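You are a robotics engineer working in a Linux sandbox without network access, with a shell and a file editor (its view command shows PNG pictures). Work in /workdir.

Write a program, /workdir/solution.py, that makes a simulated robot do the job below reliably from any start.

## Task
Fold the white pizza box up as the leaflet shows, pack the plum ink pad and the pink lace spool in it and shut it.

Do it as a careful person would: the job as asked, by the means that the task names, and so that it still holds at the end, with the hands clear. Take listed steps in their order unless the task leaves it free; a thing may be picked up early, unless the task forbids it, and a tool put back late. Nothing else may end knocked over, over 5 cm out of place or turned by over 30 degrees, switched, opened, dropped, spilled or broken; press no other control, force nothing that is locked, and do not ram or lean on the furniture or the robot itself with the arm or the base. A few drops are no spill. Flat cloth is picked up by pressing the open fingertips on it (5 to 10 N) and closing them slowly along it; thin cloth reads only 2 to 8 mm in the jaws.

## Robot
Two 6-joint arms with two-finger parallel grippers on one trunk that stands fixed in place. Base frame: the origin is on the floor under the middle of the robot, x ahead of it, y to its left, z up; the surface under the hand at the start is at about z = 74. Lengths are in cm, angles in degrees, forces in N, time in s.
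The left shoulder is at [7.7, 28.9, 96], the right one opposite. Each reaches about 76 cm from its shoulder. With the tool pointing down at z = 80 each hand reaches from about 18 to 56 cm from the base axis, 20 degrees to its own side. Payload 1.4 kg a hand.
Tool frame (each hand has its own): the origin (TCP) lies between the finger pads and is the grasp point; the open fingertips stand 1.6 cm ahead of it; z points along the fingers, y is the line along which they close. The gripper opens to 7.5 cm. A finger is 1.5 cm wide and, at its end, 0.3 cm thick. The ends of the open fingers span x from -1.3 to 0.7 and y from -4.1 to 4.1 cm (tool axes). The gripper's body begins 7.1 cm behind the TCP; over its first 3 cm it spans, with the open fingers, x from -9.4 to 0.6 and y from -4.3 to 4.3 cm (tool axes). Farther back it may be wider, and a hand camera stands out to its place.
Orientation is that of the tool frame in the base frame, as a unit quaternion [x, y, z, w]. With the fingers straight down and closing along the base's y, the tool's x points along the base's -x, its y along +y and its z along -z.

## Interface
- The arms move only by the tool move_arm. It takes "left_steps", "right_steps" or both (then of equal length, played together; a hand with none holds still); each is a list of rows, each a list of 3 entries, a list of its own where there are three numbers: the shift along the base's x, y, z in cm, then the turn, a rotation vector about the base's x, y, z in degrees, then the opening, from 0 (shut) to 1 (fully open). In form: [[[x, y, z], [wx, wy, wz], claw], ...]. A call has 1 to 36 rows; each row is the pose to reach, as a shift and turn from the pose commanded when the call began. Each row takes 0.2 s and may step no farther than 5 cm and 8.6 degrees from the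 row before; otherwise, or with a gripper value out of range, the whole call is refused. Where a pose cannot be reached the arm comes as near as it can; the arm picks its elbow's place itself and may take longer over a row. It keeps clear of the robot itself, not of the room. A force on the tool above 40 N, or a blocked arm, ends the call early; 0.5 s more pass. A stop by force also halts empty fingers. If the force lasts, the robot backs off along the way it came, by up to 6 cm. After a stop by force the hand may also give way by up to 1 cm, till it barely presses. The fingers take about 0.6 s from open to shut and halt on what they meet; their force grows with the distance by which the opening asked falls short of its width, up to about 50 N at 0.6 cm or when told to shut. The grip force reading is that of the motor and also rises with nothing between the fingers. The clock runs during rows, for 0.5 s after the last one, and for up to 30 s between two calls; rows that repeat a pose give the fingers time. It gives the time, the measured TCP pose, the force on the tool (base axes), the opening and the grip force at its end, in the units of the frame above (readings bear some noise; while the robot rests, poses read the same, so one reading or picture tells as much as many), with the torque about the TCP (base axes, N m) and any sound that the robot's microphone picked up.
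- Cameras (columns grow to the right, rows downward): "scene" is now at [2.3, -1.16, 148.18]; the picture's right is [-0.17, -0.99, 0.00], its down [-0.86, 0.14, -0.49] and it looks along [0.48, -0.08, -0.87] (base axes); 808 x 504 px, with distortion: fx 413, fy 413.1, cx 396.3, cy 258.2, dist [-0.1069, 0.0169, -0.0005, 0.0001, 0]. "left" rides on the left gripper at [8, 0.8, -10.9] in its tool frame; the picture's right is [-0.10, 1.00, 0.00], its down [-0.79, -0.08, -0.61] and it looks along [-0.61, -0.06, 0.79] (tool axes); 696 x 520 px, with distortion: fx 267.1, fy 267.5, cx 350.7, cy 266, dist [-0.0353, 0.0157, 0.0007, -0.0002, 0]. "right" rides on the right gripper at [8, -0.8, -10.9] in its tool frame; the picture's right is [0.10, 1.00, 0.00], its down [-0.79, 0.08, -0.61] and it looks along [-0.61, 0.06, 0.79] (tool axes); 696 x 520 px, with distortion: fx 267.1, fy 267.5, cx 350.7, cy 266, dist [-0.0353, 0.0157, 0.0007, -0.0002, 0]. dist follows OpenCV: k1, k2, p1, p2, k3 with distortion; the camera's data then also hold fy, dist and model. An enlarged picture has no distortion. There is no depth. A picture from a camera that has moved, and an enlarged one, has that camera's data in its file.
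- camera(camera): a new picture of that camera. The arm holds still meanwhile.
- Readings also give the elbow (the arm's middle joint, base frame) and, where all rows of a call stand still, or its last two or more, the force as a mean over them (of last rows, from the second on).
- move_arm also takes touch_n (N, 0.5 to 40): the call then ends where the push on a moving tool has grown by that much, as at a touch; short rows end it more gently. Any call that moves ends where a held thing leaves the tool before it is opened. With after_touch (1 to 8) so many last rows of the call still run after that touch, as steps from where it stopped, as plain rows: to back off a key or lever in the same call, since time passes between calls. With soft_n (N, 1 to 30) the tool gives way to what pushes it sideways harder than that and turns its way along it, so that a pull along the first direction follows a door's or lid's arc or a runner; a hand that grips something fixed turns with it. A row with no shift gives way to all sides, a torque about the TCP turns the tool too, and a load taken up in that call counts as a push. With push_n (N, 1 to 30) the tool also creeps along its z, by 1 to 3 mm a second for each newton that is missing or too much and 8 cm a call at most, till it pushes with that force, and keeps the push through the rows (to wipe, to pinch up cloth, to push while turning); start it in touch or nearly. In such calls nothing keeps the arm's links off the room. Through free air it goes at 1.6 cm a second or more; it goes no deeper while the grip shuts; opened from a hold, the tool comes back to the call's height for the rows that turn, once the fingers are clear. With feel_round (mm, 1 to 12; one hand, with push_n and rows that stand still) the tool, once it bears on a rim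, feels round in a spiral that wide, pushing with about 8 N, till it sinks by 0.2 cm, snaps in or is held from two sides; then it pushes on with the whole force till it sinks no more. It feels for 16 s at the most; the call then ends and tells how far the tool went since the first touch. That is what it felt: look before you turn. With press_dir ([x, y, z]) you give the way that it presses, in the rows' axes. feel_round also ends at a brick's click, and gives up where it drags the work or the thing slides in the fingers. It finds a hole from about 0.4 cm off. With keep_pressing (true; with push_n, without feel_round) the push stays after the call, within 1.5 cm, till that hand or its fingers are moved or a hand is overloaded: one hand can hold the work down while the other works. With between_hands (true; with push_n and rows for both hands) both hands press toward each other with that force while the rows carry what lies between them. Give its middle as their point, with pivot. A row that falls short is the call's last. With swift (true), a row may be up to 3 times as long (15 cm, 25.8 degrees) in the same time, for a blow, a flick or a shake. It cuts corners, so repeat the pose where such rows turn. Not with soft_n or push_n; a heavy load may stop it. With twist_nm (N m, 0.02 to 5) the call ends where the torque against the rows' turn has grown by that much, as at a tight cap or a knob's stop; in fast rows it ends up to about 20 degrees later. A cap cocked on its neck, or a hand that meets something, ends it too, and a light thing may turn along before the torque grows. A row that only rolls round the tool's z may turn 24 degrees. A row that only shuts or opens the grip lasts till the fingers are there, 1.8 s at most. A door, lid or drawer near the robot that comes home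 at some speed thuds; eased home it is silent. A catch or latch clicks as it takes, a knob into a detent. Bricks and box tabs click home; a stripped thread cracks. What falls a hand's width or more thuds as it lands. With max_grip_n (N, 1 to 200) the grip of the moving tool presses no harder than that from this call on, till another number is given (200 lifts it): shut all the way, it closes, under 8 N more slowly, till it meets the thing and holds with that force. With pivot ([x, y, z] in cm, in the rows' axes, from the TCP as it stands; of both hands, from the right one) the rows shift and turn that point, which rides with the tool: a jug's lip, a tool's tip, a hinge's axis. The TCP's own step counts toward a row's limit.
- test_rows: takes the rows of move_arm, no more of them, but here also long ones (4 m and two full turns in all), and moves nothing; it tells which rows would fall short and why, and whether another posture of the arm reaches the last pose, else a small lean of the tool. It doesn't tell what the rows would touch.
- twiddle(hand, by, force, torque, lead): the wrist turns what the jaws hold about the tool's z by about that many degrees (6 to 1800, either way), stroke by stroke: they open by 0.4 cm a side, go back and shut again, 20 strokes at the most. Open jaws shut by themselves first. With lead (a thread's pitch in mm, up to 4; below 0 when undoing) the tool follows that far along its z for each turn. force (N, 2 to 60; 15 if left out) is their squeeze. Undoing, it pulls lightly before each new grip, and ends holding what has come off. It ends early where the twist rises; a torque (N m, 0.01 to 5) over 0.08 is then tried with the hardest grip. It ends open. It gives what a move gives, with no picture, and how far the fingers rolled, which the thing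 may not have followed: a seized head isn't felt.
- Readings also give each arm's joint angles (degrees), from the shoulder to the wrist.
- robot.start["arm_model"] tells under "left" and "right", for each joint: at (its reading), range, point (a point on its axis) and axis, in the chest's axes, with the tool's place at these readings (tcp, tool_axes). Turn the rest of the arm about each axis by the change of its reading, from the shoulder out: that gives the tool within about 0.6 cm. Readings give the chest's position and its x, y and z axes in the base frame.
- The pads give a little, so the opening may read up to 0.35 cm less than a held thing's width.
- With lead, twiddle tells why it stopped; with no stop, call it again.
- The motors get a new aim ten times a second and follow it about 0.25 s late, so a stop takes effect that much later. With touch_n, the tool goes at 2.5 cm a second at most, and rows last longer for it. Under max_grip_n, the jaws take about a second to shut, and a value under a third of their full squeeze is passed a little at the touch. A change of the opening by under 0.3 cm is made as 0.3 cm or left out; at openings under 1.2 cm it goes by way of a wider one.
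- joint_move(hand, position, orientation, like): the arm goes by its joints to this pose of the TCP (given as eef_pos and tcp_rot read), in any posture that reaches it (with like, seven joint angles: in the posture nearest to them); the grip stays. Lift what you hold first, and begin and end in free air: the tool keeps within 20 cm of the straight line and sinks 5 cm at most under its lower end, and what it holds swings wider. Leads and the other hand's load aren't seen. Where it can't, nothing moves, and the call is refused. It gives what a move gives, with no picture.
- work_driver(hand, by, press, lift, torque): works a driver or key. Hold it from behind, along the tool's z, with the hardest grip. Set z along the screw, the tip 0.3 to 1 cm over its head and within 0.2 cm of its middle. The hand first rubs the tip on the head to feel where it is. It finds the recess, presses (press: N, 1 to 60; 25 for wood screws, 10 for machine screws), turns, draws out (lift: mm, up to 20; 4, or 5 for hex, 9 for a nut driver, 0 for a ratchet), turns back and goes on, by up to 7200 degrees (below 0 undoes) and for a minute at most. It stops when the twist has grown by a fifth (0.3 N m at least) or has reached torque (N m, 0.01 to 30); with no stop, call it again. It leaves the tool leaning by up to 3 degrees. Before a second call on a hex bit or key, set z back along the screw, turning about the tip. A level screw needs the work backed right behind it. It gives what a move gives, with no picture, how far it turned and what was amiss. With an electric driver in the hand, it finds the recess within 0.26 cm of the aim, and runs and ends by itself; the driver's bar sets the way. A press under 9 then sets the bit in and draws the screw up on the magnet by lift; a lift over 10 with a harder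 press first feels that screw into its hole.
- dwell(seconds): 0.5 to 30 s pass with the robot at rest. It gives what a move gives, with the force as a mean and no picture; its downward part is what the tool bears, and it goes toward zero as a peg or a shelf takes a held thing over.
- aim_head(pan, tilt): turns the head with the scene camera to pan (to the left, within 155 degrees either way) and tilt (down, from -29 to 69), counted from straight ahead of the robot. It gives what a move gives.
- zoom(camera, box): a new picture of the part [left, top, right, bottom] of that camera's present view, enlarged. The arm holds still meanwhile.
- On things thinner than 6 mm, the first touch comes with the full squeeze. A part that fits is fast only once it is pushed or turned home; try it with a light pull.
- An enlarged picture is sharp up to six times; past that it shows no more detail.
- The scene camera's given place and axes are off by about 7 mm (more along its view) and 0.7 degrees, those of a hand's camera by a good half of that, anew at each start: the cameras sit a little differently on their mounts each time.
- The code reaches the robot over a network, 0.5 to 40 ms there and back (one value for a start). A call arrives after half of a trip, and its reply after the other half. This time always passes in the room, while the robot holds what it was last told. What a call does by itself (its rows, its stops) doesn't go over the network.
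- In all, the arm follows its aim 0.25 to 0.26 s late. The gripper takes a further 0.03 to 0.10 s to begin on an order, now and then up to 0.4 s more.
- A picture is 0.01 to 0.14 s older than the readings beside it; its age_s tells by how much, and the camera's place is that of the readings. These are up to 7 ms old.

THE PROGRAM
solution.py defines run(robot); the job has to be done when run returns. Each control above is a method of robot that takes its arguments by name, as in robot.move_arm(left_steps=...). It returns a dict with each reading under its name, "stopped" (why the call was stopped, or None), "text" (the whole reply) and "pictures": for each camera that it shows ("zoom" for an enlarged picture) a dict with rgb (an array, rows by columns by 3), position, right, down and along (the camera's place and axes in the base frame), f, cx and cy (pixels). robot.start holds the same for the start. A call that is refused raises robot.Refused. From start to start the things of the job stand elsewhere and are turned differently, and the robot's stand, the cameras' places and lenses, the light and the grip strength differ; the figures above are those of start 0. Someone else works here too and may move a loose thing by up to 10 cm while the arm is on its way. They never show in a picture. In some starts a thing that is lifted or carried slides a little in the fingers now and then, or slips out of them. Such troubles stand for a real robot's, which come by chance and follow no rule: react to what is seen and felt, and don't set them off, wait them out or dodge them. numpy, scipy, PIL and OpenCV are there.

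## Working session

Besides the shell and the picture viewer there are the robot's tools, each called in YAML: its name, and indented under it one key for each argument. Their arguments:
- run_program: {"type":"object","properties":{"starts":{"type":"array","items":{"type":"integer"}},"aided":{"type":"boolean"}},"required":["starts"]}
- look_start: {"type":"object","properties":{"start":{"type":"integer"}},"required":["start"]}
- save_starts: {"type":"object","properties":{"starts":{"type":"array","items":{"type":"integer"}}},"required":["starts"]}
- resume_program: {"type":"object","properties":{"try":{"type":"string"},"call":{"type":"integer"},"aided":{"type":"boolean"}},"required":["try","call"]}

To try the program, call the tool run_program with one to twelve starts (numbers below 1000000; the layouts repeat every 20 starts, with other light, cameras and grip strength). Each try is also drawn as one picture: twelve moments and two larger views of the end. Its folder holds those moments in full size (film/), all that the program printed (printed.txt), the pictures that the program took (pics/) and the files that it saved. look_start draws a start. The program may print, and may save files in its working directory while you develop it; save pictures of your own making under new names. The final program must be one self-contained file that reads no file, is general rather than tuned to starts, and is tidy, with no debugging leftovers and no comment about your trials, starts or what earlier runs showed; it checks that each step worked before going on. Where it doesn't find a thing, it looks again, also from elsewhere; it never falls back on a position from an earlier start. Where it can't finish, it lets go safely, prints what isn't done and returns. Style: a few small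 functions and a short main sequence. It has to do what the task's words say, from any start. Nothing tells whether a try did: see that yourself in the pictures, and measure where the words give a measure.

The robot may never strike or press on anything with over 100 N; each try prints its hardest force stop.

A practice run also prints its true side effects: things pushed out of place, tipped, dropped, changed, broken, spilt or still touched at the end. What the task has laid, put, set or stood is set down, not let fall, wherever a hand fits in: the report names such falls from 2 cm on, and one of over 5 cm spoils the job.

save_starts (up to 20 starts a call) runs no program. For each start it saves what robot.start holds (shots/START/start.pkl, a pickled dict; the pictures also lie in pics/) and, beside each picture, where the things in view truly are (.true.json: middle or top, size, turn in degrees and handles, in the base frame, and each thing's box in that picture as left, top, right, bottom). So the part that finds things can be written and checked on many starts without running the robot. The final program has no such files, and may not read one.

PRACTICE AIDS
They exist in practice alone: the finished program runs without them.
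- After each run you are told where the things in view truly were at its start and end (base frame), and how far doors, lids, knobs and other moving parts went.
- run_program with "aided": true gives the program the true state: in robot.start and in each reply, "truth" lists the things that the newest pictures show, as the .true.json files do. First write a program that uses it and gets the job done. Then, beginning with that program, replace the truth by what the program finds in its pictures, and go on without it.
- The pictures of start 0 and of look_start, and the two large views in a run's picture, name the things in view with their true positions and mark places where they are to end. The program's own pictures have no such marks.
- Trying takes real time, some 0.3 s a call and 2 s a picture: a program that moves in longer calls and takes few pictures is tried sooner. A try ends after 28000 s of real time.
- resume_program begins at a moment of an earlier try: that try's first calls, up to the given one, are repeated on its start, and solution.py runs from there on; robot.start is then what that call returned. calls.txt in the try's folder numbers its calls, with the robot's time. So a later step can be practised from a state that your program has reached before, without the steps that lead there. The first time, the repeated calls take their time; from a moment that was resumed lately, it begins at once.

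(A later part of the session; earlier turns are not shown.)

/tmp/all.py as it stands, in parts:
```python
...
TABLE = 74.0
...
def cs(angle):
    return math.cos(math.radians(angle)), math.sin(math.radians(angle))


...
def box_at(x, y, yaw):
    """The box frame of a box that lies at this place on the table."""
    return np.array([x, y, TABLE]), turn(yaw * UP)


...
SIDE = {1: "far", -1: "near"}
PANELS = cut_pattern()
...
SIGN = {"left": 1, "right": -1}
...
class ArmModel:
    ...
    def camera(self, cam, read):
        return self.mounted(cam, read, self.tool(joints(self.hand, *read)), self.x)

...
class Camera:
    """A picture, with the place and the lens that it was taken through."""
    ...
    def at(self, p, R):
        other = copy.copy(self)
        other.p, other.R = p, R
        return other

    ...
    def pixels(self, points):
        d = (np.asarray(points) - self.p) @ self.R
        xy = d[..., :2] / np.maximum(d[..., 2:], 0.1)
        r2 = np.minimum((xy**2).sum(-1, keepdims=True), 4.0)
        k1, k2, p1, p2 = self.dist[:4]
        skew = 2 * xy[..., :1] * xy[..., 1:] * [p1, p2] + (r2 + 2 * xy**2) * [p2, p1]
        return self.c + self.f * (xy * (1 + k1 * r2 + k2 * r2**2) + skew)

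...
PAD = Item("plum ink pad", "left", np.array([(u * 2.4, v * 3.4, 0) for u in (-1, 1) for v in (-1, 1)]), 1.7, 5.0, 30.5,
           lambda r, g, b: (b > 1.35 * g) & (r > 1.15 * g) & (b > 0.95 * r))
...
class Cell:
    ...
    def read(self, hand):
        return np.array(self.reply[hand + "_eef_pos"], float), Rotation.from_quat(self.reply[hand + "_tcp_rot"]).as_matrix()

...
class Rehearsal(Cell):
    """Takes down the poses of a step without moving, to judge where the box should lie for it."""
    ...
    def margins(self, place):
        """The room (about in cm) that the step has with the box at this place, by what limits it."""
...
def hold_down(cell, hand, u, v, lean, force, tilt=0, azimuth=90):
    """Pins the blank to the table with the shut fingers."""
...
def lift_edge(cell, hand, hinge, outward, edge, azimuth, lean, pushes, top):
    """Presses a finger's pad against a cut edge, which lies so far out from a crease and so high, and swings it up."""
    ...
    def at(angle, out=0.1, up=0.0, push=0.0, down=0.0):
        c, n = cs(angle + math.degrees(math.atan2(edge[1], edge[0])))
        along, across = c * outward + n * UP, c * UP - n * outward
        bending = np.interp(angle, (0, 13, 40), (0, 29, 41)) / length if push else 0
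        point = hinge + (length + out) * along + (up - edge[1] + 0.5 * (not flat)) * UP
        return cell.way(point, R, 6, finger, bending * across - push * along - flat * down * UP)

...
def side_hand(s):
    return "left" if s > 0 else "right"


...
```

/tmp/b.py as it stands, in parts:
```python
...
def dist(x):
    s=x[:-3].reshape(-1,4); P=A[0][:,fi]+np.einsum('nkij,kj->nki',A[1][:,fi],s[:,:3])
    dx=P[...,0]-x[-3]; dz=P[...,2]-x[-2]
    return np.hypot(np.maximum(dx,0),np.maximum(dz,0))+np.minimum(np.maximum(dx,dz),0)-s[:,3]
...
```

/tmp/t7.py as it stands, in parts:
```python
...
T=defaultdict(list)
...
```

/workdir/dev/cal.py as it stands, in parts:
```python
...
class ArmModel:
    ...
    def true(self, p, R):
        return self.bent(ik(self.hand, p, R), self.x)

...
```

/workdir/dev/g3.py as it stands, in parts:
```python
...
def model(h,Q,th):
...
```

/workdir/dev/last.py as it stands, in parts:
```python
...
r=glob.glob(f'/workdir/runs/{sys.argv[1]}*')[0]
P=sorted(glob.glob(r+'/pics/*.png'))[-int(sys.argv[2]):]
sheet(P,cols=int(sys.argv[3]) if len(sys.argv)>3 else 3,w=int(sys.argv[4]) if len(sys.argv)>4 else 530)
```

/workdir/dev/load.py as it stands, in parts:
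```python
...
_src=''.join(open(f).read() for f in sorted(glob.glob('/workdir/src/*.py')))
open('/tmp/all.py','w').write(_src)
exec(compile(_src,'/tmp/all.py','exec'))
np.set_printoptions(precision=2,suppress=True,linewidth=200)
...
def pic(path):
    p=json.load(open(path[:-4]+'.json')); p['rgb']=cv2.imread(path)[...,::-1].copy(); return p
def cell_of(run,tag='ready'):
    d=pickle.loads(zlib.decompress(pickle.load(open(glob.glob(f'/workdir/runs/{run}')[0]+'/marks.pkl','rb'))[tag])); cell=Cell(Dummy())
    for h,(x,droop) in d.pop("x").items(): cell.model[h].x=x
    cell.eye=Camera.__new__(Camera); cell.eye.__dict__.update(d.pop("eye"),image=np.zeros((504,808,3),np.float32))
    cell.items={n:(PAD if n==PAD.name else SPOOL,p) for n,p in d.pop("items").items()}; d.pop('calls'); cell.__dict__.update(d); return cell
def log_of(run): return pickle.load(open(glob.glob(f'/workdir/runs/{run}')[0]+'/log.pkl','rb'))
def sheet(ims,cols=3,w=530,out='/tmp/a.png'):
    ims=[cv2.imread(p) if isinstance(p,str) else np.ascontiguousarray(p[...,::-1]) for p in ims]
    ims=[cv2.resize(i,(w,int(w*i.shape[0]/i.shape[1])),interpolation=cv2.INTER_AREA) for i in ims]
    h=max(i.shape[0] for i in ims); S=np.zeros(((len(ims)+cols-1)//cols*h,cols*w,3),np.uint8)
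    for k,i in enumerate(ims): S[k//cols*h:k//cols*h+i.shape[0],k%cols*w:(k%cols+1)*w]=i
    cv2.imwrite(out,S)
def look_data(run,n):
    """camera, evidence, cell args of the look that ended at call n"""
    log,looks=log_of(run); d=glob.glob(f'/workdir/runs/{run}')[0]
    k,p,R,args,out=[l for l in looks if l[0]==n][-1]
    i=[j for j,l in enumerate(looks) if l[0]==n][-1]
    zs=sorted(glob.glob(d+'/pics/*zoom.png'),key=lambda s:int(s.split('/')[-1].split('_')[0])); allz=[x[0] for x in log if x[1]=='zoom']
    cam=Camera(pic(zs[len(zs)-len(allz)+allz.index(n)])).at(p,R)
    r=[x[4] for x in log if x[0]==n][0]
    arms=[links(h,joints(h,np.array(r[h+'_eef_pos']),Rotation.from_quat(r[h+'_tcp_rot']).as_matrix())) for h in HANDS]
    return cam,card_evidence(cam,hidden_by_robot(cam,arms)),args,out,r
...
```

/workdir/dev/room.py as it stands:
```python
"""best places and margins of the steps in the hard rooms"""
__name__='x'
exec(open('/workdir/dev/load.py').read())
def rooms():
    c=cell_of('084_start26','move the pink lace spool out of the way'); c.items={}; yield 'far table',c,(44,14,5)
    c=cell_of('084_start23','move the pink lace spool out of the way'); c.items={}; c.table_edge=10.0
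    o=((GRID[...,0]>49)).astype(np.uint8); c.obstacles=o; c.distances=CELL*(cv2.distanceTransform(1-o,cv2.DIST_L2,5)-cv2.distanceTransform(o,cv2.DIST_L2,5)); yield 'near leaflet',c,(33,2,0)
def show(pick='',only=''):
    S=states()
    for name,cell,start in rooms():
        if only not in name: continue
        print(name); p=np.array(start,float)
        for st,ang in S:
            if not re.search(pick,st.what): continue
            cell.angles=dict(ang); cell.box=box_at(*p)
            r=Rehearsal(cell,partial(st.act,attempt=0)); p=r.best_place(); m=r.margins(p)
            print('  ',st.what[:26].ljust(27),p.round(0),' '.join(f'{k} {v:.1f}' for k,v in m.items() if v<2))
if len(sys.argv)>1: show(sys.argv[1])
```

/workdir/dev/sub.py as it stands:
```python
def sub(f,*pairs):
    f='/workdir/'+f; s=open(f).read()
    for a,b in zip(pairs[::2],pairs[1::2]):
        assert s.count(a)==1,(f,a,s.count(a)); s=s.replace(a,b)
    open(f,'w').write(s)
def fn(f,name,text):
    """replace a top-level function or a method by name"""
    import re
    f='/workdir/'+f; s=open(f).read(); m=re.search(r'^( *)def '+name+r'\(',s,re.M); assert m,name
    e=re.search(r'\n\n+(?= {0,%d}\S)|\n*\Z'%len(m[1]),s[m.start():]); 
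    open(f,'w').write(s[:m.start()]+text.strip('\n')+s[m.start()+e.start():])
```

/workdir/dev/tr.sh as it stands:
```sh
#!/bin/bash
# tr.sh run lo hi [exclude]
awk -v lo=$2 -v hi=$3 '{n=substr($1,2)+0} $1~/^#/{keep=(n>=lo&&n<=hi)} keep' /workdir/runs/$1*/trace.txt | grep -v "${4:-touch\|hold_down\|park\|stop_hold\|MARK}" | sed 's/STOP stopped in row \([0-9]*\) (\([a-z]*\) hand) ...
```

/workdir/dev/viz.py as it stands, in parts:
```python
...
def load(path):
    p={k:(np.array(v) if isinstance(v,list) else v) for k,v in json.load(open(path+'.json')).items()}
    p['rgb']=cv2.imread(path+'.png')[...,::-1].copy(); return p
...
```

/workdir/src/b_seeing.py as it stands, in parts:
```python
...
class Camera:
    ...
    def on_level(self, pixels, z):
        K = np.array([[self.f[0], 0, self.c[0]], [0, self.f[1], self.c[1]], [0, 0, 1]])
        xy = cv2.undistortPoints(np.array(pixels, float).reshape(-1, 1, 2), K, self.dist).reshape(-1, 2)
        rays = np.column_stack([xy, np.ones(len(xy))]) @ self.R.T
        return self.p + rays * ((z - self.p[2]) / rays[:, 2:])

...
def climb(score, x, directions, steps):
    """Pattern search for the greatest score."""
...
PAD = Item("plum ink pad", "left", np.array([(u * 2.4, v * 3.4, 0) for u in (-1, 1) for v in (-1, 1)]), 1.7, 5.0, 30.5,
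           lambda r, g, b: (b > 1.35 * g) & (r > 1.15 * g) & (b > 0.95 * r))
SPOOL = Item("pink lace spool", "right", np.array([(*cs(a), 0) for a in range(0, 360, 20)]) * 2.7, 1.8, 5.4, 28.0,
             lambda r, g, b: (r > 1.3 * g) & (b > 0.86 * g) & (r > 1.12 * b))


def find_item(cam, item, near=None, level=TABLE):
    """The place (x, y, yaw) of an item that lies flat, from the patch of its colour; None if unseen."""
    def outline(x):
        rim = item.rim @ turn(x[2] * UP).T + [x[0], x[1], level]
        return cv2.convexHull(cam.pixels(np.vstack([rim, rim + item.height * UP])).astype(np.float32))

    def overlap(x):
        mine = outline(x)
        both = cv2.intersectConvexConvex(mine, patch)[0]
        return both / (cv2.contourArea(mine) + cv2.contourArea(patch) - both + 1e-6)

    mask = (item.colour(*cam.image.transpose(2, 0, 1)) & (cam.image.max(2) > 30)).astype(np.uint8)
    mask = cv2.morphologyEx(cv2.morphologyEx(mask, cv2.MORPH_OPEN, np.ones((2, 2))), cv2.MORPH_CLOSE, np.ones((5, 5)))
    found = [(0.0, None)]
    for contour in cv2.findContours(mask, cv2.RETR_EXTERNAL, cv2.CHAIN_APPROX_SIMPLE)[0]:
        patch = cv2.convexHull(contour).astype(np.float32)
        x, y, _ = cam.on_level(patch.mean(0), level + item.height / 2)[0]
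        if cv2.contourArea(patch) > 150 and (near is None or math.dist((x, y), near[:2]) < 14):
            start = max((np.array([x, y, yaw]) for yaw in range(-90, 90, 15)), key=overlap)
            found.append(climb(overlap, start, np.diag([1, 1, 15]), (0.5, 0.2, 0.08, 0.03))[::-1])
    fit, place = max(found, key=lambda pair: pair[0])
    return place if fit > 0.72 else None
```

```bash
cd /workdir && cat > /tmp/t10.py <<'E'
import sys; sys.argv=sys.argv[:1]
exec(open('/workdir/dev/room.py').read())
import itertools
def make(hl,ht,wl,top,hu=9.7):
    def act(cell,s):
        hand,(c,n)=side_hand(-s),cs(max(cell.angles[SIDE[-s]],0))
        hold_down(cell,side_hand(s),hu*s,-4,hl,(-3*s,0,-14),tilt=ht)
        lift_edge(cell,hand,(8.65*s,-4,0),-s*X,(17.3+4.8*c,4.8*n),90*SIGN[hand],wl,(9.5,8.5),top)
    return act
R=list(rooms())
for hl,ht,wl,top in itertools.product((22,30,38),(10,),(30,38,44),(42,48)):
    out=[]
    for s in (-1,1):
        for (name,cell,_),p in ((R[0],(43,14,0)),(R[0],(43,6,0)),(R[0],(38,3,0)),(R[1],(33,0,0))):
            cell.angles=dict.fromkeys(PANELS,0.0); cell.angles['near']=10*(s>0); cell.box=box_at(*p)
            m=Rehearsal(cell,partial(make(hl,ht,wl,top),s=s)).margins(p); out.append(f"a{m['arms']:4.1f} j{min(m['joints'],9):4.1f} t{min(m['trunk'],9):3.1f}|")
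    print(hl,ht,wl,top,''.join(out))
E
python3 /tmp/t10.py
```

```text
22 10 30 42 a 0.2 j-1.3 t9.0|a-0.3 j-4.9 t9.0|a-0.2 j 2.0 t5.5|a 2.7 j 3.4 t0.4|a-3.3 j 0.8 t9.0|a-2.6 j-5.1 t9.0|a-1.8 j 1.2 t4.6|a 0.2 j 2.8 t-0.4|
22 10 30 48 a 0.0 j-2.9 t9.0|a-0.4 j-5.0 t9.0|a-0.2 j 1.5 t5.5|a 1.6 j 3.1 t0.4|a-3.5 j 0.8 t9.0|a-2.9 j-5.1 t9.0|a-3.3 j 1.2 t4.6|a-0.3 j 2.8 t-0.4|
22 10 38 42 a 0.1 j 2.6 t9.0|a-0.5 j-3.3 t9.0|a-0.4 j 4.7 t5.5|a 2.6 j 4.2 t0.4|a-2.1 j 0.8 t9.0|a-1.6 j-5.1 t9.0|a-1.1 j 1.2 t4.7|a 1.3 j 2.3 t-0.3|
22 10 38 48 a-0.0 j 2.4 t9.0|a-0.5 j-3.3 t9.0|a-0.5 j 4.6 t5.5|a 1.4 j 4.2 t0.4|a-2.8 j 0.8 t9.0|a-1.7 j-5.1 t9.0|a-2.1 j 1.2 t4.7|a 0.6 j 2.3 t-0.3|
22 10 44 42 a 0.1 j 4.1 t9.0|a-0.5 j 1.7 t9.0|a-0.4 j 5.9 t5.5|a 2.6 j 4.2 t0.4|a-1.4 j 0.8 t9.0|a-0.6 j-5.1 t9.0|a-0.3 j 1.2 t4.7|a 2.3 j 1.7 t-0.3|
22 10 44 48 a-0.2 j 4.0 t9.0|a-0.6 j 1.6 t9.0|a-0.7 j 5.9 t5.5|a 1.3 j 4.2 t0.4|a-1.9 j 0.8 t9.0|a-0.7 j-5.1 t9.0|a-1.0 j 1.2 t4.7|a 1.5 j 1.7 t-0.3|
30 10 30 42 a 0.9 j-1.3 t9.0|a 0.2 j-4.9 t9.0|a 0.4 j 2.0 t5.5|a 3.2 j 3.1 t0.3|a-1.6 j 3.7 t9.0|a-1.6 j-3.4 t9.0|a-1.0 j 4.5 t4.6|a 1.6 j 3.3 t-0.4|
30 10 30 48 a-1.0 j-2.9 t9.0|a-1.5 j-5.0 t9.0|a-1.3 j 1.5 t5.5|a 2.2 j 3.1 t0.3|a-2.7 j 3.7 t9.0|a-2.0 j-3.4 t9.0|a-1.9 j 4.5 t4.6|a 0.7 j 3.3 t-0.4|
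30 10 38 42 a 0.9 j 2.6 t9.0|a 0.3 j-3.3 t9.0|a 0.4 j 4.7 t5.5|a 3.4 j 3.1 t0.3|a-0.4 j 3.7 t9.0|a-0.1 j-3.4 t9.0|a 0.4 j 4.2 t4.7|a 2.8 j 2.3 t-0.3|
30 10 38 48 a-0.8 j 2.4 t9.0|a-1.4 j-3.3 t9.0|a-1.3 j 4.6 t5.5|a 2.2 j 3.1 t0.3|a-1.1 j 3.7 t9.0|a-0.3 j-3.4 t9.0|a-0.2 j 4.2 t4.7|a 2.1 j 2.3 t-0.3|
30 10 44 42 a 1.1 j 4.1 t9.0|a 0.4 j 1.7 t9.0|a 0.5 j 4.9 t5.5|a 3.6 j 3.1 t0.3|a 0.7 j 3.7 t9.0|a 1.1 j-3.4 t9.0|a 1.5 j 3.6 t4.7|a 3.8 j 1.7 t-0.3|
30 10 44 48 a-0.7 j 4.0 t9.0|a-1.3 j 1.6 t9.0|a-1.2 j 4.9 t5.5|a 2.3 j 3.1 t0.3|a 0.1 j 3.7 t9.0|a 0.9 j-3.4 t9.0|a 1.0 j 3.6 t4.7|a 3.1 j 1.7 t-0.3|
38 10 30 42 a 1.4 j-1.3 t9.0|a 0.9 j-4.9 t9.0|a 0.9 j 2.0 t5.4|a 3.8 j 2.2 t0.2|a-0.2 j 4.9 t9.0|a 0.2 j 2.6 t9.0|a 0.7 j 5.1 t4.6|a 2.7 j 3.3 t-0.4|
38 10 30 48 a 0.1 j-2.9 t9.0|a-0.3 j-5.0 t9.0|a-0.3 j 1.5 t5.4|a 2.6 j 2.2 t0.2|a-0.7 j 4.9 t9.0|a 0.1 j 2.6 t9.0|a 0.3 j 5.1 t4.6|a 2.1 j 3.3 t-0.4|
38 10 38 42 a 1.7 j 2.6 t9.0|a 1.3 j-3.3 t9.0|a 1.3 j 4.0 t5.4|a 4.0 j 2.2 t0.2|a 1.4 j 4.9 t9.0|a 1.9 j 2.6 t9.0|a 2.3 j 4.2 t4.7|a 4.2 j 2.3 t-0.3|
38 10 38 48 a 0.3 j 2.4 t9.0|a-0.1 j-3.3 t9.0|a-0.2 j 4.0 t5.4|a 2.9 j 2.2 t0.2|a 1.0 j 4.9 t9.0|a 1.8 j 2.6 t9.0|a 2.1 j 4.2 t4.7|a 3.8 j 2.3 t-0.3|
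38 10 44 42 a 1.9 j 4.1 t9.0|a 1.4 j 1.7 t9.0|a 1.4 j 4.0 t5.4|a 4.3 j 2.2 t0.2|a 2.4 j 4.9 t9.0|a 2.6 j 2.6 t9.0|a 2.5 j 3.6 t4.7|a 5.4 j 1.7 t-0.3|
38 10 44 48 a 0.5 j 4.0 t9.0|a 0.0 j 1.6 t9.0|a-0.1 j 4.0 t5.4|a 3.0 j 2.2 t0.2|a 2.3 j 4.9 t9.0|a 2.6 j 2.6 t9.0|a 2.5 j 3.6 t4.7|a 4.4 j 1.7 t-0.3|
```

```bash
cd /workdir && ls runs/084_start26/pics | grep png | sed -n 30,62p | tr '\n' ' '; sed -n 39,52p runs/084_start26/trace.txt | cut -c1-150; python3 - <<'E'
exec(open('/workdir/dev/load.py').read())
d='/workdir/runs/084_start26/pics/'
sheet([glob.glob(d+f'{n:03d}_*.png')[0] for n in (85,86,87,88,89)]+[sorted(glob.glob(d+'*scene.png'))[1]],3,530)
E
```

```text
068_right.png 071_right.png 073_right.png 076_right.png 078_right.png 081_right.png 084_zoom.png 085_zoom.png 086_zoom.png 087_left.png 088_zoom.png 089_right.png 092_zoom.png 093_zoom.png 094_left.png 095_zoom.png 096_right.png 099_zoom.png 100_zoom.png 101_left.png 102_zoom.png 103_right.png 107_zoom.png 108_zoom.png 111_zoom.png 125_zoom.png 128_zoom.png 140_zoom.png 143_zoom.png 163_zoom.png 165_zoom.png 175_zoom.png 177_zoom.png == measure the right arm #37-67
MARK measure the right arm 67
Stopped: the plum ink pad is not in sight
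#73 park<withdraw [51.2 12.3 11. 0. ]
#74 park<withdraw [51.2 12.3 11. 0. ]
Stopped: the plum ink pad is not in sight
#80 park<withdraw [51.2 12.3 11. 0. ]
#81 park<withdraw [51.2 12.3 11. 0. ]
Stopped: the plum ink pad is not in sight
#87 park<withdraw [51.2 12.3 11. 0. ]
#88 park<withdraw [51.2 12.3 11. 0. ]
== move the plum ink pad out of the way #67-89
MARK move the plum ink pad out of the way 89
== move the pink lace spool out of the way #89-90
```

View /tmp/a.png

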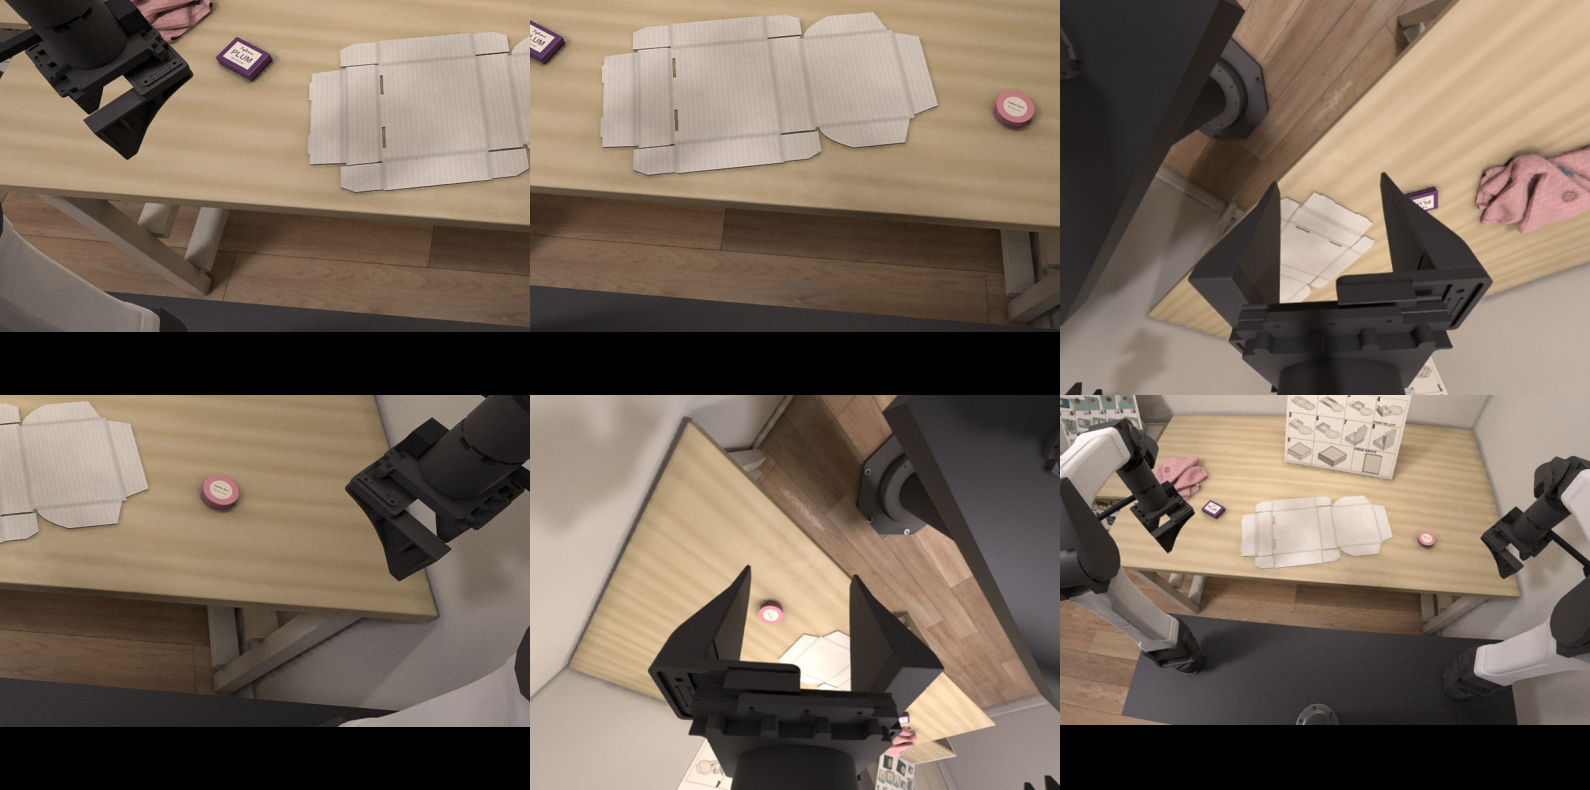

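save_starts:
  starts: [100,101,102,103,104,105,106,107,108,109,110,111,112,113,114,115,116,117,118,119]

```text
shots/100: start.pkl, pics/000_scene.true.json, pics/000_right.true.json, pics/000_left.true.json
shots/101: start.pkl, pics/000_scene.true.json, pics/000_right.true.json, pics/000_left.true.json
shots/102: start.pkl, pics/000_scene.true.json, pics/000_right.true.json, pics/000_left.true.json
shots/103: start.pkl, pics/000_scene.true.json, pics/000_right.true.json, pics/000_left.true.json
shots/104: start.pkl, pics/000_scene.true.json, pics/000_right.true.json, pics/000_left.true.json
shots/105: start.pkl, pics/000_scene.true.json, pics/000_right.true.json, pics/000_left.true.json
shots/106: start.pkl, pics/000_scene.true.json, pics/000_right.true.json, pics/000_left.true.json
shots/107: start.pkl, pics/000_scene.true.json, pics/000_right.true.json, pics/000_left.true.json
shots/108: start.pkl, pics/000_scene.true.json, pics/000_right.true.json, pics/000_left.true.json
shots/109: start.pkl, pics/000_scene.true.json, pics/000_right.true.json, pics/000_left.true.json
shots/110: start.pkl, pics/000_scene.true.json, pics/000_right.true.json, pics/000_left.true.json
shots/111: start.pkl, pics/000_scene.true.json, pics/000_right.true.json, pics/000_left.true.json
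shots/112: start.pkl, pics/000_scene.true.json, pics/000_right.true.json, pics/000_left.true.json
shots/113: start.pkl, pics/000_scene.true.json, pics/000_right.true.json, pics/000_left.true.json
shots/114: start.pkl, pics/000_scene.true.json, pics/000_right.true.json, pics/000_left.true.json
shots/115: start.pkl, pics/000_scene.true.json, pics/000_right.true.json, pics/000_left.true.json
shots/116: start.pkl, pics/000_scene.true.json, pics/000_right.true.json, pics/000_left.true.json
shots/117: start.pkl, pics/000_scene.true.json, pics/000_right.true.json, pics/000_left.true.json
shots/118: start.pkl, pics/000_scene.true.json, pics/000_right.true.json, pics/000_left.true.json
shots/119: start.pkl, pics/000_scene.true.json, pics/000_right.true.json, pics/000_left.true.json
```

```bash
cd /workdir && cat > /tmp/t11.py <<'E'
exec(open('/workdir/dev/load.py').read())
cell=cell_of('084_start26','measure the right arm')
cam=Camera(pic('/workdir/runs/084_start26/pics/085_zoom.png')).at(cell.eye.p,cell.eye.R)
c=cam.pixels(np.array([57.1,42.5,75])).astype(int); print(c,cam.image.shape)
im=cam.image[c[1]-50:c[1]+50,c[0]-60:c[0]+60]
m=PAD.colour(*im.transpose(2,0,1))&(im.max(2)>30)
print(im[30:75:4,60].round())
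print(np.percentile(cam.image.reshape(-1,3),97,axis=0))
sheet([np.clip(im,0,255).astype(np.uint8),np.dstack([m*255]*3).astype(np.uint8)],2,400)
E
python3 /tmp/t11.py
```

```text
[374  90] (507, 808, 3)
[[214. 192. 187.]
 [231. 210. 200.]
 [181. 157. 157.]
 [234. 216. 199.]
 [163. 141. 140.]
 [174. 149. 152.]
 [226. 207. 195.]
 [233. 216. 197.]
 [236. 218. 203.]
 [100.  68.  96.]
 [ 96.  60.  97.]
 [ 76.  51.  68.]]
[204.31 188.79 178.29]
```

View /tmp/a.png

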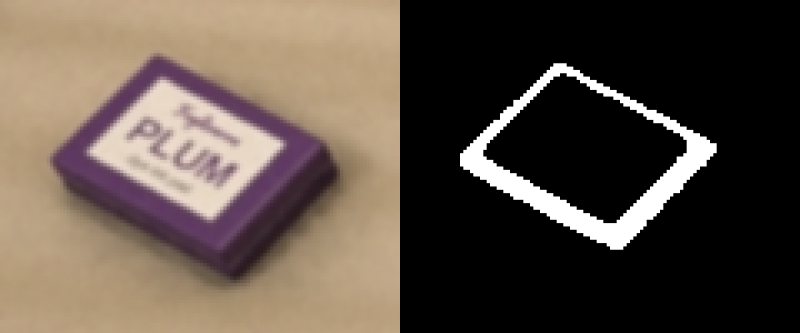

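```bash
cd /workdir && python3 - <<'E'
import json;d=json.load(open('/workdir/shots/106/pics/000_scene.true.json'))
t=d['things'] if isinstance(d,dict) else d
for x in t:
    if 'pizza' not in x['name']: print(x)
E
cat > /tmp/t12.py <<'E'
exec(open('/workdir/dev/load.py').read())
S={}
for d in sorted(glob.glob('/workdir/shots/*')):
  for c in ('scene','left','right'):
    cam=Camera(pic(f'{d}/pics/000_{c}.png')); T=json.load(open(f'{d}/pics/000_{c}.true.json')); T=T['things'] if isinstance(T,dict) else T
    L=np.log(cam.image[...,[0,2]]/cam.image[...,1:2])
    for x in T:
        if 'pizza' in x['name'] or not x.get('box'): continue
        l,t,r,b=np.clip(x['box'],0,None).astype(int); P=L[t:b,l:r].reshape(-1,2)
        if len(P)<150: continue
        top=P[np.argsort(P.sum(1))[-len(P)//8:]]
        S.setdefault((x['name'],c=='scene'),[]).append(np.median(top,0))
    S.setdefault(('median',c=='scene'),[]).append(np.median(L.reshape(-1,2),0))
    dark=cam.image.max(2)<60
    S.setdefault(('dark99',c=='scene'),[]).append(np.percentile(L[dark&(cam.image.max(2)>30)],99,axis=0))
for k,v in S.items(): v=np.exp(v); print(k,len(v),'r/g',np.percentile(v[:,0],(0,10,50,90,100)),'b/g',np.percentile(v[:,1],(0,10,50,90,100)),'b/r',np.percentile(v[:,1]/v[:,0],(0,10,50,90,100)))
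E
python3 /tmp/t12.py
```

```text
{'name': 'plum ink pad', 'centre': [57.1, 42.5, 74.8], 'size': [7.0, 5.0, 1.7], 'yaw': -116.0, 'tilt': 0, 'foot_top_z': [74.0, 75.7], 'box': [150, 245, 189, 275]}
{'name': 'pink lace spool', 'centre': [50.6, -30.6, 74.9], 'size': [5.4, 5.4, 1.8], 'yaw': -113.0, 'tilt': 0, 'foot_top_z': [74.0, 75.8], 'box': [489, 235, 515, 260]}
('plum ink pad', True) 40 r/g [1.33 1.38 1.42 1.51 1.54] b/g [1.37 1.42 1.48 1.57 1.65] b/r [0.93 0.96 1.03 1.12 1.21]
('pink lace spool', True) 40 r/g [1.35 1.4  1.44 1.52 1.55] b/g [0.99 1.03 1.08 1.13 1.16] b/r [0.66 0.69 0.74 0.8  0.86]
('median', True) 40 r/g [0.95 1.   1.03 1.07 1.09] b/g [0.9  0.91 0.96 1.01 1.03] b/r [0.83 0.86 0.92 1.   1.06]
('dark99', True) 40 r/g [0.97 1.05 1.1  1.23 1.29] b/g [0.98 1.   1.06 1.12 1.14] b/r [0.81 0.85 0.95 1.05 1.16]
('plum ink pad', False) 72 r/g [1.33 1.4  1.49 1.57 1.64] b/g [1.38 1.41 1.51 1.63 1.69] b/r [0.86 0.92 1.02 1.13 1.21]
('pink lace spool', False) 56 r/g [1.21 1.42 1.48 1.55 1.63] b/g [0.94 1.02 1.09 1.14 1.2 ] b/r [0.62 0.66 0.73 0.78 0.88]
('median', False) 80 r/g [0.95 1.01 1.07 1.13 1.19] b/g [0.81 0.84 0.91 0.97 1.02] b/r [0.7  0.75 0.86 0.94 1.06]
('dark99', False) 80 r/g [0.99 1.1  1.29 1.4  1.51] b/g [0.93 0.98 1.04 1.1  1.17] b/r [0.67 0.72 0.82 0.97 1.18]
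('pink t-shirt', True) 6 r/g [1.3  1.31 1.32 1.41 1.43] b/g [0.97 0.98 1.02 1.05 1.06] b/r [0.69 0.7  0.77 0.8  0.8 ]
('pink t-shirt', False) 9 r/g [1.24 1.27 1.4  1.44 1.47] b/g [0.98 0.98 1.01 1.04 1.05] b/r [0.67 0.68 0.72 0.82 0.85]
('kit box leaflet', True) 2 r/g [1.   1.01 1.04 1.07 1.08] b/g [0.94 0.95 0.99 1.04 1.05] b/r [0.87 0.89 0.96 1.03 1.04]
('kit box leaflet', False) 4 r/g [1.03 1.03 1.05 1.09 1.1 ] b/g [0.92 0.93 0.98 1.03 1.04] b/r [0.85 0.85 0.93 1.01 1.01]
```

```bash
cd /workdir && python3 - <<'E'
exec(open('/workdir/dev/sub.py').read())
sub('src/b_seeing.py','lambda r, g, b: (b > 1.35 * g) & (r > 1.15 * g) & (b > 0.95 * r))','lambda r, g, b: (b > 1.2 * g) & (r > 1.15 * g) & (b > 0.85 * r))',
 'lambda r, g, b: (r > 1.3 * g) & (b > 0.86 * g) & (r > 1.12 * b))','lambda r, g, b: (r > 1.3 * g) & (b > 0.9 * g) & (b < 1.22 * g) & (r > 1.12 * b))',
 '''def find_item(cam, item, near=None, level=TABLE):
''','''def patches(cam, colour):
    """Convex outlines of what may have this colour, be the light warm or cold."""
    for cast in (0.94, 1.0, 1.06):
        mask = (colour(*(cam.image * [cast, 1, 1 / cast]).transpose(2, 0, 1)) & (cam.image.max(2) > 30)).astype(np.uint8)
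        mask = cv2.morphologyEx(cv2.morphologyEx(mask, cv2.MORPH_OPEN, np.ones((2, 2))), cv2.MORPH_CLOSE, np.ones((5, 5)))
        hulls = (cv2.convexHull(contour) for contour in cv2.findContours(mask, cv2.RETR_EXTERNAL, cv2.CHAIN_APPROX_SIMPLE)[0])
        yield from (hull.astype(np.float32) for hull in hulls if cv2.contourArea(hull) > 150)


def find_item(cam, item, near=None):
''','[x[0], x[1], level]','[x[0], x[1], TABLE]',
'''    mask = (item.colour(*cam.image.transpose(2, 0, 1)) & (cam.image.max(2) > 30)).astype(np.uint8)
    mask = cv2.morphologyEx(cv2.morphologyEx(mask, cv2.MORPH_OPEN, np.ones((2, 2))), cv2.MORPH_CLOSE, np.ones((5, 5)))
    found = [(0.0, None)]
    for contour in cv2.findContours(mask, cv2.RETR_EXTERNAL, cv2.CHAIN_APPROX_SIMPLE)[0]:
        patch = cv2.convexHull(contour).astype(np.float32)
        x, y, _ = cam.on_level(patch.mean(0), level + item.height / 2)[0]
        if cv2.contourArea(patch) > 150 and (near is None or math.dist((x, y), near[:2]) < 14):
            start = max((np.array([x, y, yaw]) for yaw in range(-90, 90, 15)), key=overlap)
            found.append(climb(overlap, start, np.diag([1, 1, 15]), (0.5, 0.2, 0.08, 0.03))[::-1])
''','''    found = [(0.0, None)]
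    for patch in patches(cam, item.colour):
        x, y, _ = cam.on_level(patch.mean(0), TABLE + item.height / 2)[0]
        start = max((np.array([x, y, yaw]) for yaw in range(-90, 90, 15)), key=overlap)
        if overlap(start) > 0.4 and (near is None or math.dist((x, y), near[:2]) < 14):
            found.append(climb(overlap, start, np.diag([1, 1, 15]), (0.5, 0.2, 0.08, 0.03))[::-1])
''')
E
cat > dev/evalitem.py <<'E'
exec(open('/workdir/dev/load.py').read().replace("exec(compile(_src,","exec(compile(_src.replace('    return place if fit > 0.72 else None','    return found'),"))
res={}
for d in sorted(glob.glob('/workdir/shots/*')):
  for c in ('scene','left','right'):
    cam=Camera(pic(f'{d}/pics/000_{c}.png')); T=json.load(open(f'{d}/pics/000_{c}.true.json')); T={x['name']:x for x in (T['things'] if isinstance(T,dict) else T)}
    if c=='scene': T0=T
    for item in (PAD,SPOOL):
        t=T.get(item.name) or T0.get(item.name); F=find_item(cam,item)[1:]
        good=[f for f in F if t and math.dist(f[1][:2],t['centre'][:2])<(3 if c=='scene' else 5)]; bad=[f for f in F if not any(f is g for g in good)]
        res.setdefault((item.name,c=='scene'),[]).append((d.split('/')[-1]+c[0],max([f[0] for f in good],default=0) if item.name in T else -1,max([f[0] for f in bad],default=0)))
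for k,v in res.items():
    g=np.array([x[1] for x in v if x[1]>=0]); print(k,len(g),np.percentile(g,(0,10,25,50,90)),'low',[(x[0],round(x[1],2)) for x in v if 0<=x[1]<0.78],'false',sorted([(round(x[2],2),x[0]) for x in v])[-5:])
E
python3 dev/evalitem.py | sed 's/np.float64//g'
```

```text
('plum ink pad', True) 40 [0.   0.44 0.79 0.86 0.91] low [('0s', 0), ('11s', 0.66), ('110s', 0), ('117s', 0), ('12s', 0), ('17s', 0.62), ('5s', 0.59), ('6s', 0.49), ('7s', 0.78)] false [(0, '9s'), (0.42, '117s'), (0.47, '11s'), (0.5, '2s'), (0.51, '18s')]
('pink lace spool', True) 40 [0.   0.77 0.86 0.91 0.96] low [('113s', 0), ('13s', 0), ('19s', 0.78), ('8s', 0), ('9s', 0.72)] false [(0.64, '104s'), (0.64, '107s'), (0.65, '0s'), (0.65, '105s'), (0.75, '101s')]
('plum ink pad', False) 80 [0.   0.   0.   0.8  0.93] low [('0l', 0), ('1r', 0), ('10r', 0), ('100l', 0), ('101r', 0), ('102r', 0.56), ('103r', 0), ('104r', 0), ('105l', 0.5), ('105r', 0.77), ('106l', 0.54), ('106r', 0), ('107r', 0.75), ('108r', 0.74), ('11r', 0), ('111l', 0), ('111r', 0), ('112l', 0.67), ('112r', 0), ('113l', 0.77), ('113r', 0), ('115r', 0), ('116r', 0), ('118l', 0.64), ('118r', 0), ('12l', 0.45), ('13l', 0.76), ('13r', 0), ('15r', 0), ('18r', 0), ('19l', 0.59), ('19r', 0.75), ('2r', 0.65), ('4l', 0), ('4r', 0), ('6l', 0.61), ('6r', 0.71), ('8r', 0.78)] false [(0.85, '12r'), (0.92, '113r'), (0.94, '13r'), (0.95, '112r'), (0.96, '11r')]
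('pink lace spool', False) 80 [0.   0.   0.   0.85 0.97] low [('0l', 0), ('1l', 0), ('10l', 0), ('100l', 0), ('101l', 0), ('102l', 0), ('103l', 0.5), ('104l', 0), ('104r', 0), ('105l', 0), ('106l', 0), ('107l', 0), ('108l', 0), ('109l', 0), ('110l', 0), ('111l', 0), ('112l', 0), ('113l', 0), ('114l', 0), ('115l', 0), ('117l', 0), ('118l', 0), ('119l', 0), ('12l', 0), ('14l', 0.76), ('16l', 0), ('17l', 0), ('18l', 0), ('2l', 0), ('3l', 0), ('4l', 0), ('4r', 0), ('6l', 0), ('6r', 0.75), ('7l', 0), ('9l', 0)] false [(0.91, '9l'), (0.93, '113l'), (0.93, '12l'), (0.94, '0l'), (0.95, '6l')]
```

```bash
cd /workdir && cat > /tmp/t13.py <<'E'
exec(open('/workdir/dev/load.py').read())
ims=[]
for n,item in [(n,PAD) for n in (0,11,110,117,12,17,5,6,7)]+[(n,SPOOL) for n in (113,13,19,8,9)]+[(101,PAD)]:
    d=f'/workdir/shots/{n}'; T=json.load(open(f'{d}/pics/000_scene.true.json')); T={x['name']:x for x in (T['things'] if isinstance(T,dict) else T)}
    l,t,r,b=T[item.name]['box']; im=cv2.imread(f'{d}/pics/000_scene.png')[...,::-1]; im=cv2.copyMakeBorder(im,40,40,40,40,0); x,y=(l+r)//2+40,(t+b)//2+40
    ims.append(im[y-30:y+30,x-35:x+35])
sheet(ims,8,140)
E
python3 /tmp/t13.py
```

```text
(no output)
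```

View /tmp/a.png

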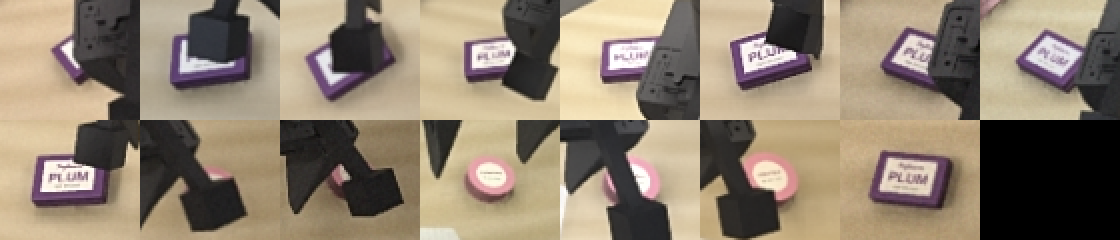

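```bash
cd /workdir && sed -i 's/return place if fit > 0.72 else None/return place if fit > 0.79 else None/' src/b_seeing.py && sed -i 's/fit > 0.72/fit > 0.79/' dev/evalitem.py && cat > /tmp/t14.py <<'E'
exec(open('/workdir/dev/load.py').read().replace("exec(compile(_src,","exec(compile(_src.replace('    return place if fit > 0.79 else None','    return fit, place'),"))
for run in ('084_start23','084_start26','083_start24','078_start23','077_start22'):
    log,_=log_of(run); d=f'/workdir/runs/{run}'; marks=pickle.load(open(d+'/marks.pkl','rb')); cell=cell_of(run,list(marks)[-1])
    shots=[x for x in log if x[1] in('zoom','camera')]
    files=sorted([f for f in glob.glob(d+'/pics/*.png') if not f.split('/')[-1].startswith('000')],key=lambda s:int(s.split('/')[-1].split('_')[0]))[-len(shots):]
    out=[]
    for (n,ctl,where,aim,r),f in zip(shots,files):
        if not re.search('locate|pick|area',where): continue
        cam=Camera(pic(f))
        if ctl=='zoom': cam=cam.at(cell.eye.p,cell.eye.R)
        else:
            h=f.split('_')[-1][:-4]; cam=cell.model[h].camera(cam,(np.array(r[h+'_eef_pos']),Rotation.from_quat(r[h+'_tcp_rot']).as_matrix()))
        T={x['name']:x for x in r['truth']} if r.get('truth') else {}
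        s=f'{n}{f.split("_")[-1][0]}'
        for item in (PAD,SPOOL):
            fit,pl=find_item(cam,item)
            if fit>0.6: s+=f' {item.name[5:8]} {fit:.2f}'+(f' {np.round(pl[:2]-T[item.name]["centre"][:2],1)}' if item.name in T else '')+(f' y{(pl[2]-T[item.name]["yaw"])%180-90:.0f}' if item is PAD and item.name in T else '')
        out.append(s)
    print(run,' | '.join(out[:14]))
E
python3 /tmp/t14.py
```

```text
084_start23 68z ink 0.97 [-1.4 -0.6] y-0 | 69z ink 0.96 [-1.3 -0.6] y-0 | 72l ink 0.97 [-1.1 -0.7] y0 lac 0.83 [-1.1 -1.6] | 80z ink 0.96 [-1.5 -0.7] y-1 | 81z lac 0.99 [-1.  -0.5] | 580z ink 0.96 [-1.5 -0.8] y-0 | 583l ink 0.97 [-1.2 -0.6] y0 lac 0.61 [11.1 81.3] | 592z ink 0.96 [-1.1 -0.5] y-0 | 594z lac 0.99 [-1.  -0.4] | 595z lac 0.99 [-1.  -0.5] | 598r lac 0.95 [-0.9 -0.3] | 608z | 609z ink 0.95 [-1.1 -0.5] y-0 lac 0.97 [-1.1 -0.5]
084_start26 68z ink 0.91 [0.2 0.3] y-2 lac 0.62 [14.2 86.8] | 69z ink 0.65 [ 0.5 -0.9] y-35 lac 0.98 [0.3 0.5] | 70l | 71z lac 0.97 [0.3 0.5] | 72r lac 0.91 [0.1 0.8] | 75z ink 0.91 [0.2 0.3] y-3 lac 0.62 [14.3 86.3] | 76z ink 0.65 [ 0.5 -0.8] y-32 lac 0.98 [0.3 0.5] | 77l | 78z lac 0.97 [0.3 0.5] | 79r lac 0.88 [0.1 0.8] | 82z ink 0.91 [0.2 0.3] y-2 lac 0.61 [14.3 86.3] | 83z ink 0.65 [ 0.5 -0.9] y-37 lac 0.98 [0.3 0.5] | 84l | 85z lac 0.97 [0.3 0.5]
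083_start24 68z ink 0.89 [ 0.1 -0.4] y3 | 69z ink 0.89 [ 0.1 -0.4] y4 | 72l ink 0.97 [ 0.1 -0.4] y1 | 80z ink 0.94 [-0.2 -0.5] y0 | 81z lac 0.98 [ 0.6 -0.2] | 551z ink 0.94 [-0.2 -0.5] y0 | 554l ink 0.96 [ 0.  -0.5] y1 | 563z ink 0.96 [ 0.3 -0.4] y1 | 565z lac 0.98 [ 0.6 -0.2] | 566z lac 0.98 [ 0.6 -0.2] | 569r lac 0.94 [0.6 0. ] | 579z lac 0.99 [ 0.3 -0.4]
078_start23 68z ink 0.96 [-1.3 -0.6] y-0 | 69z ink 0.97 [-1.3 -0.6] y-0 | 72l ink 0.97 [-1.1 -0.7] y-0 lac 0.84 [-1.2 -1.8] | 80z ink 0.96 [-1.4 -0.8] y0 | 81z lac 0.99 [-1.1 -0.5]
077_start22 436z ink 0.98 [-0.5  0.5] y-1 | 439l ink 0.96 [-0.2  0.4] y-1 | 448z ink 0.97 [-0.3  0.5] y1 | 450z lac 0.98 [-0.5  0.7] | 451z lac 0.99 [-0.5  0.7] | 454r lac 0.95 [-0.5  0.5] | 463z lac 0.99 [-0.5  0.4] | 473z lac 0.99 [-0.5  0.4] | 476r ink 0.62 [-22.7 -26. ] y-5 lac 0.97 [-0.4  0.6] | 485z lac 0.82 [-0.3  0.5]
```

```bash
cd /workdir && dev/tr.sh 084_start23 356 420 | cut -c1-130; echo; dev/tr.sh 084_start23 495 529 | cut -c1-130; echo; grep "== lift\|== raise the f\|== lock" runs/083_start24/trace.txt; dev/tr.sh 083_start24 398 445| cut -c1-130
```

```text
#357 look [39.8 1.5 -3.9] [-1.2 -0.5 0.1] fit 0.94
#360 lift_edge<lift_front L[-0.08 15.96 2.83]|3 w6.0 [41 2.1 -4 0 ] F[-0.9 0.4 2.5]
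#363 lift_edge<lift_front L[-0.33 15.86 1.88]|5 w6.0 [41 2.1 -4 0 ] F[ 1.3 -1 -7.3]
#364 lift_edge<lift_front L[-0.35 14.51 2.01]|15 w6.1 [41 2.1 -4 0 ] F[ 1.7 -15.7 -8.1]
#365 lift_edge<lift_front L[-0.07 13.36 5.13]|12 w6.1 [41.1 1.7 -5 0 ] top=19 inner=15 F[ -0.4 -11.5 2.6]
#367 lift_edge<lift_front L[0.04 17.42 10.72]|2 w6.0 [41.1 1.7 -5 0 ] top=6 inner=2 F[-1.9 0.3 5.2]
#372 look [39.9 1.2 -4.6] [-1.2 -0.5 0.4] fit 0.95 inner=9/2
== lift the front #337-372 at [40 1 -5.] front=0/0 inner=9/2
#374 look [39.8 1.2 -4.6] [-1.3 -0.5 0.4] fit 0.93
#377 Rf L[-0.72 20.65 4.94]|3 w5.4 [41.1 1.8 -5 0 ]
#378 Rf L[-0.77 14.21 3.37]|4 w5.4 [41.1 1.8 -5 0 ] front=5 top=10 inner=5
#379 Rf L[-0.85 6.75 9.26]|8 w5.5 [41.1 1.8 -5 0 ] front=91 top=15
#380 Rf L[-1.08 6.47 8.15]|32 w5.4 [41.1 1.8 -5 0 ] ffe=117 nfe=117 top=46
#382 Rf L[-0.73 16.21 13.91]|2 w5.4 [41.1 1.8 -5 0 ] ffe=90 nfe=90 front=52 top=26
#387 look [39.9 1.3 -4.4] [-1.2 -0.5 0.6] fit 0.93 front=33/52
== raise the front wall #372-387 at [40 1 -4.] front=33/52
#388 drag<make_room L[0.37 5.63 10.64]|2 w1.5 R[0.57 -15.03 10.59]|3 w1.5 [41.1 1.8 -5 0 ]
#389 look [39.9 1.3 -4.9] [-1.2 -0.5 0.1] fit 0.94
#390 drag<make_room L[0.34 5.85 2.78]|2 w0.0 R[0.66 -14.85 2.72]|3 w0.0 [41.1 1.8 -5 0 ]
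#399 drag<make_room L[-1.62 9.64 1.88]|6 w0.0 R[-0.4 -10.56 1.84]|5 w0.0 [40.2 5 -3 0 ] front=50
#400 drag<make_room L[-1.57 9.55 10.46]|3 w0.0 R[-0.39 -11.03 10.28]|3 w0.0 [40.2 5 -3 0 ]
#402 look [38.9 4.5 -2.4] [-1.3 -0.5 0.6] fit 0.94
#403 drag<make_room L[0.96 5.82 10.56]|1 w0.8 R[1.31 -15.1 10.65]|2 w1.2 [40.2 5 -3 0 ]
#404 look [38.9 4.5 -2.6] [-1.3 -0.5 0.4] fit 0.95
#405 drag<make_room L[1.03 5.74 2.75]|2 w0.0 R[1.35 -15.07 3.01]|3 w0.0 [40.2 5 -3 0 ]
#414 drag<make_room L[-0.34 9.54 1.94]|4 w0.0 R[0.89 -10.43 1.81]|9 w0.0 [39.6 8 -1 0 ]
#415 drag<make_room L[-0.57 9.64 10.37]|3 w0.0 R[0.99 -10.96 10.37]|2 w0.0 [39.6 8 -1 0 ]
#417 look [38.3 7.5 -0.3] [-1.3 -0.5 0.7] fit 0.96
#418 drag<make_room L[1.57 4.91 10.67]|1 w2.4 R[1.72 -15.79 10.69]|3 w1.7 [39.6 8 -1 0 ]
#419 look [38.3 7.4 -0.3] [-1.3 -0.6 0.7] fit 0.97
#420 drag<make_room L[1.58 5.12 2.81]|2 w0.0 R[1.84 -15.72 2.84]|2 w0.0 [39.6 8 -1 0 ]

#502 drag<make_room L[6.59 6.56 1.84]|6 w0.0 R[8.44 -14.04 1.84]|8 w0.0 [35.8 4.9 0 0 ] front=33 top=56 inner=40
#503 drag<make_room L[5.44 6.44 10.64]|2 w0.0 R[7.27 -14.6 10.25]|3 w0.0 [35.7 5 0 0 ] front=39
#505 look [34.5 4.4 0.7] [-1.2 -0.6 0.7] fit 0.95
#507 look [34.5 4.6 0.7] [-1.2 -0.4 0.7] fit 0.93
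#510 rf L[-4.78 11.39 6.46]|3 w6.6 [35.7 5 0 0 ]
#511 rf L[-4.63 7.35 7.83]|13 w6.6 [35.7 5 1 0 ] ffe=100 nfe=100 front=91
#512 rf L[-4.64 8.09 6.51]|6 w3.8 [35.6 4.9 1 0 ]
#513 rf L[-4.78 6.53 4.08]|0 w2.9 [35.5 4.9 1 0 ] ffe=90 nfe=90 front=88 top=88 inner=58
#513 rf left-tool 21 left
#514 rf L[-4.58 6.06 3.64]|12 w3.0 R[-1.76 -4.4 1.33]|21 w0.0 [35.5 4.9 1 0 ] front=90
#515 press<rf L[-4.94 6.79 3.3 ]|2 w2.5 [35.4 5 0 0 ] front=89 top=94 inner=62
#515 press<rf left-tool 10 left
#516 press<rf L[-4.86 6.52 3.27]|9 w2.5 R[-1.8 -4.29 1.32]|21 w0.0 [35.4 5 0 0 ] front=90 inner=60
#517 press<rf L[-4.82 6.7 3.43]|5 w2.5 [35.4 5 0 0 ]
#518 let_go<rf R[-1.74 -4.6 1.93]|2 w0.0 [35.4 4.7 0 0 ] front=88
#519 let_go<rf R[-1.78 -4.68 9.71]|3 w0.0 [35.5 4.7 0 0 ]
#522 press<rf L[-4.55 6.57 3.72]|1 w1.6 [35.5 4 0 0 ] top=70 inner=105
#522 press<rf left-tool 8 left
#523 press<rf L[-4.72 7.25 3.92]|1 w0.9 [35.3 4.7 0 1 ] inner=109
#524 press<rf L[-5.14 7.18 3.23]|17 w1.8 [35.1 4.5 1 0 ] front=91 top=89 inner=90 heard: click, click
#525 press<rf L[-4.81 7 3.43]|4 w1.8 [35.1 4.4 1 0 ]
#526 rf L[-4.8 6.54 14.66]|3 w6.0 [35.1 4.4 1 0 ]
#529 look [33.9 3.8 0.9] [-1.2 -0.6 -0.1] fit 0.95 front=89/89
== lock the inner wall #387-529 at [34 4 1.] front=89/89

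== lift the front #375-397 at [39. 1. 7.] front=0/1 top=54/4
== raise the front wall #397-437 at [40. 2. 7.] front=39/36
== lock the inner wall #437-494 at [42. -2. 13.] front=90/90
#399 look [39.4 1.5 7.2] [0.2 -0.4 0.2] fit 0.99
#406 Rf L[-0.66 20.71 4.87]|3 w5.7 [39.4 2.3 7 0 ]
#407 Rf L[-0.72 14.18 3.6 ]|4 w5.7 [39.4 2.3 7 0 ]
#408 Rf L[-0.85 6.13 9.8 ]|4 w5.4 [39.4 2.3 7 0 ] front=7 top=2
#409 Rf L[-1.35 6.53 6.95]|2 w5.4 [39.4 2.3 7 0 ]
#411 Rf L[-0.61 16.16 13.93]|2 w5.4 [39.4 2.3 7 0 ]
#416 look [39.6 1.8 7.4] [0.2 -0.4 0.4] fit 1.00 front=2/7
#418 look [39.6 1.9 7.2] [0.2 -0.3 0.2] fit 0.99
#427 Rf L[-0.66 20.75 4.94]|3 w5.4 [39.7 2.8 7 0 ]
#428 Rf L[-0.77 14.13 3.63]|3 w5.4 [39.7 2.8 7 0 ]
#429 Rf L[-0.82 6.26 9.75]|5 w5.4 [39.7 2.8 7 0 ] front=82 top=7 inner=68
#430 Rf L[-0.81 5.94 7.76]|7 w5.3 [39.7 2.8 7 0 ] top=12 inner=110
#432 Rf L[-0.54 16.28 13.93]|3 w5.4 [39.7 2.8 7 0 ] front=36 top=4 inner=64
#437 look [39.9 2.3 7.2] [0.3 -0.5 0.2] fit 0.99 front=39/36
== raise the front wall #397-437 at [40 2 7.] front=39/36
#439 look [39.9 2.3 7 ] [0.3 -0.5 -0 ] fit 0.99
```

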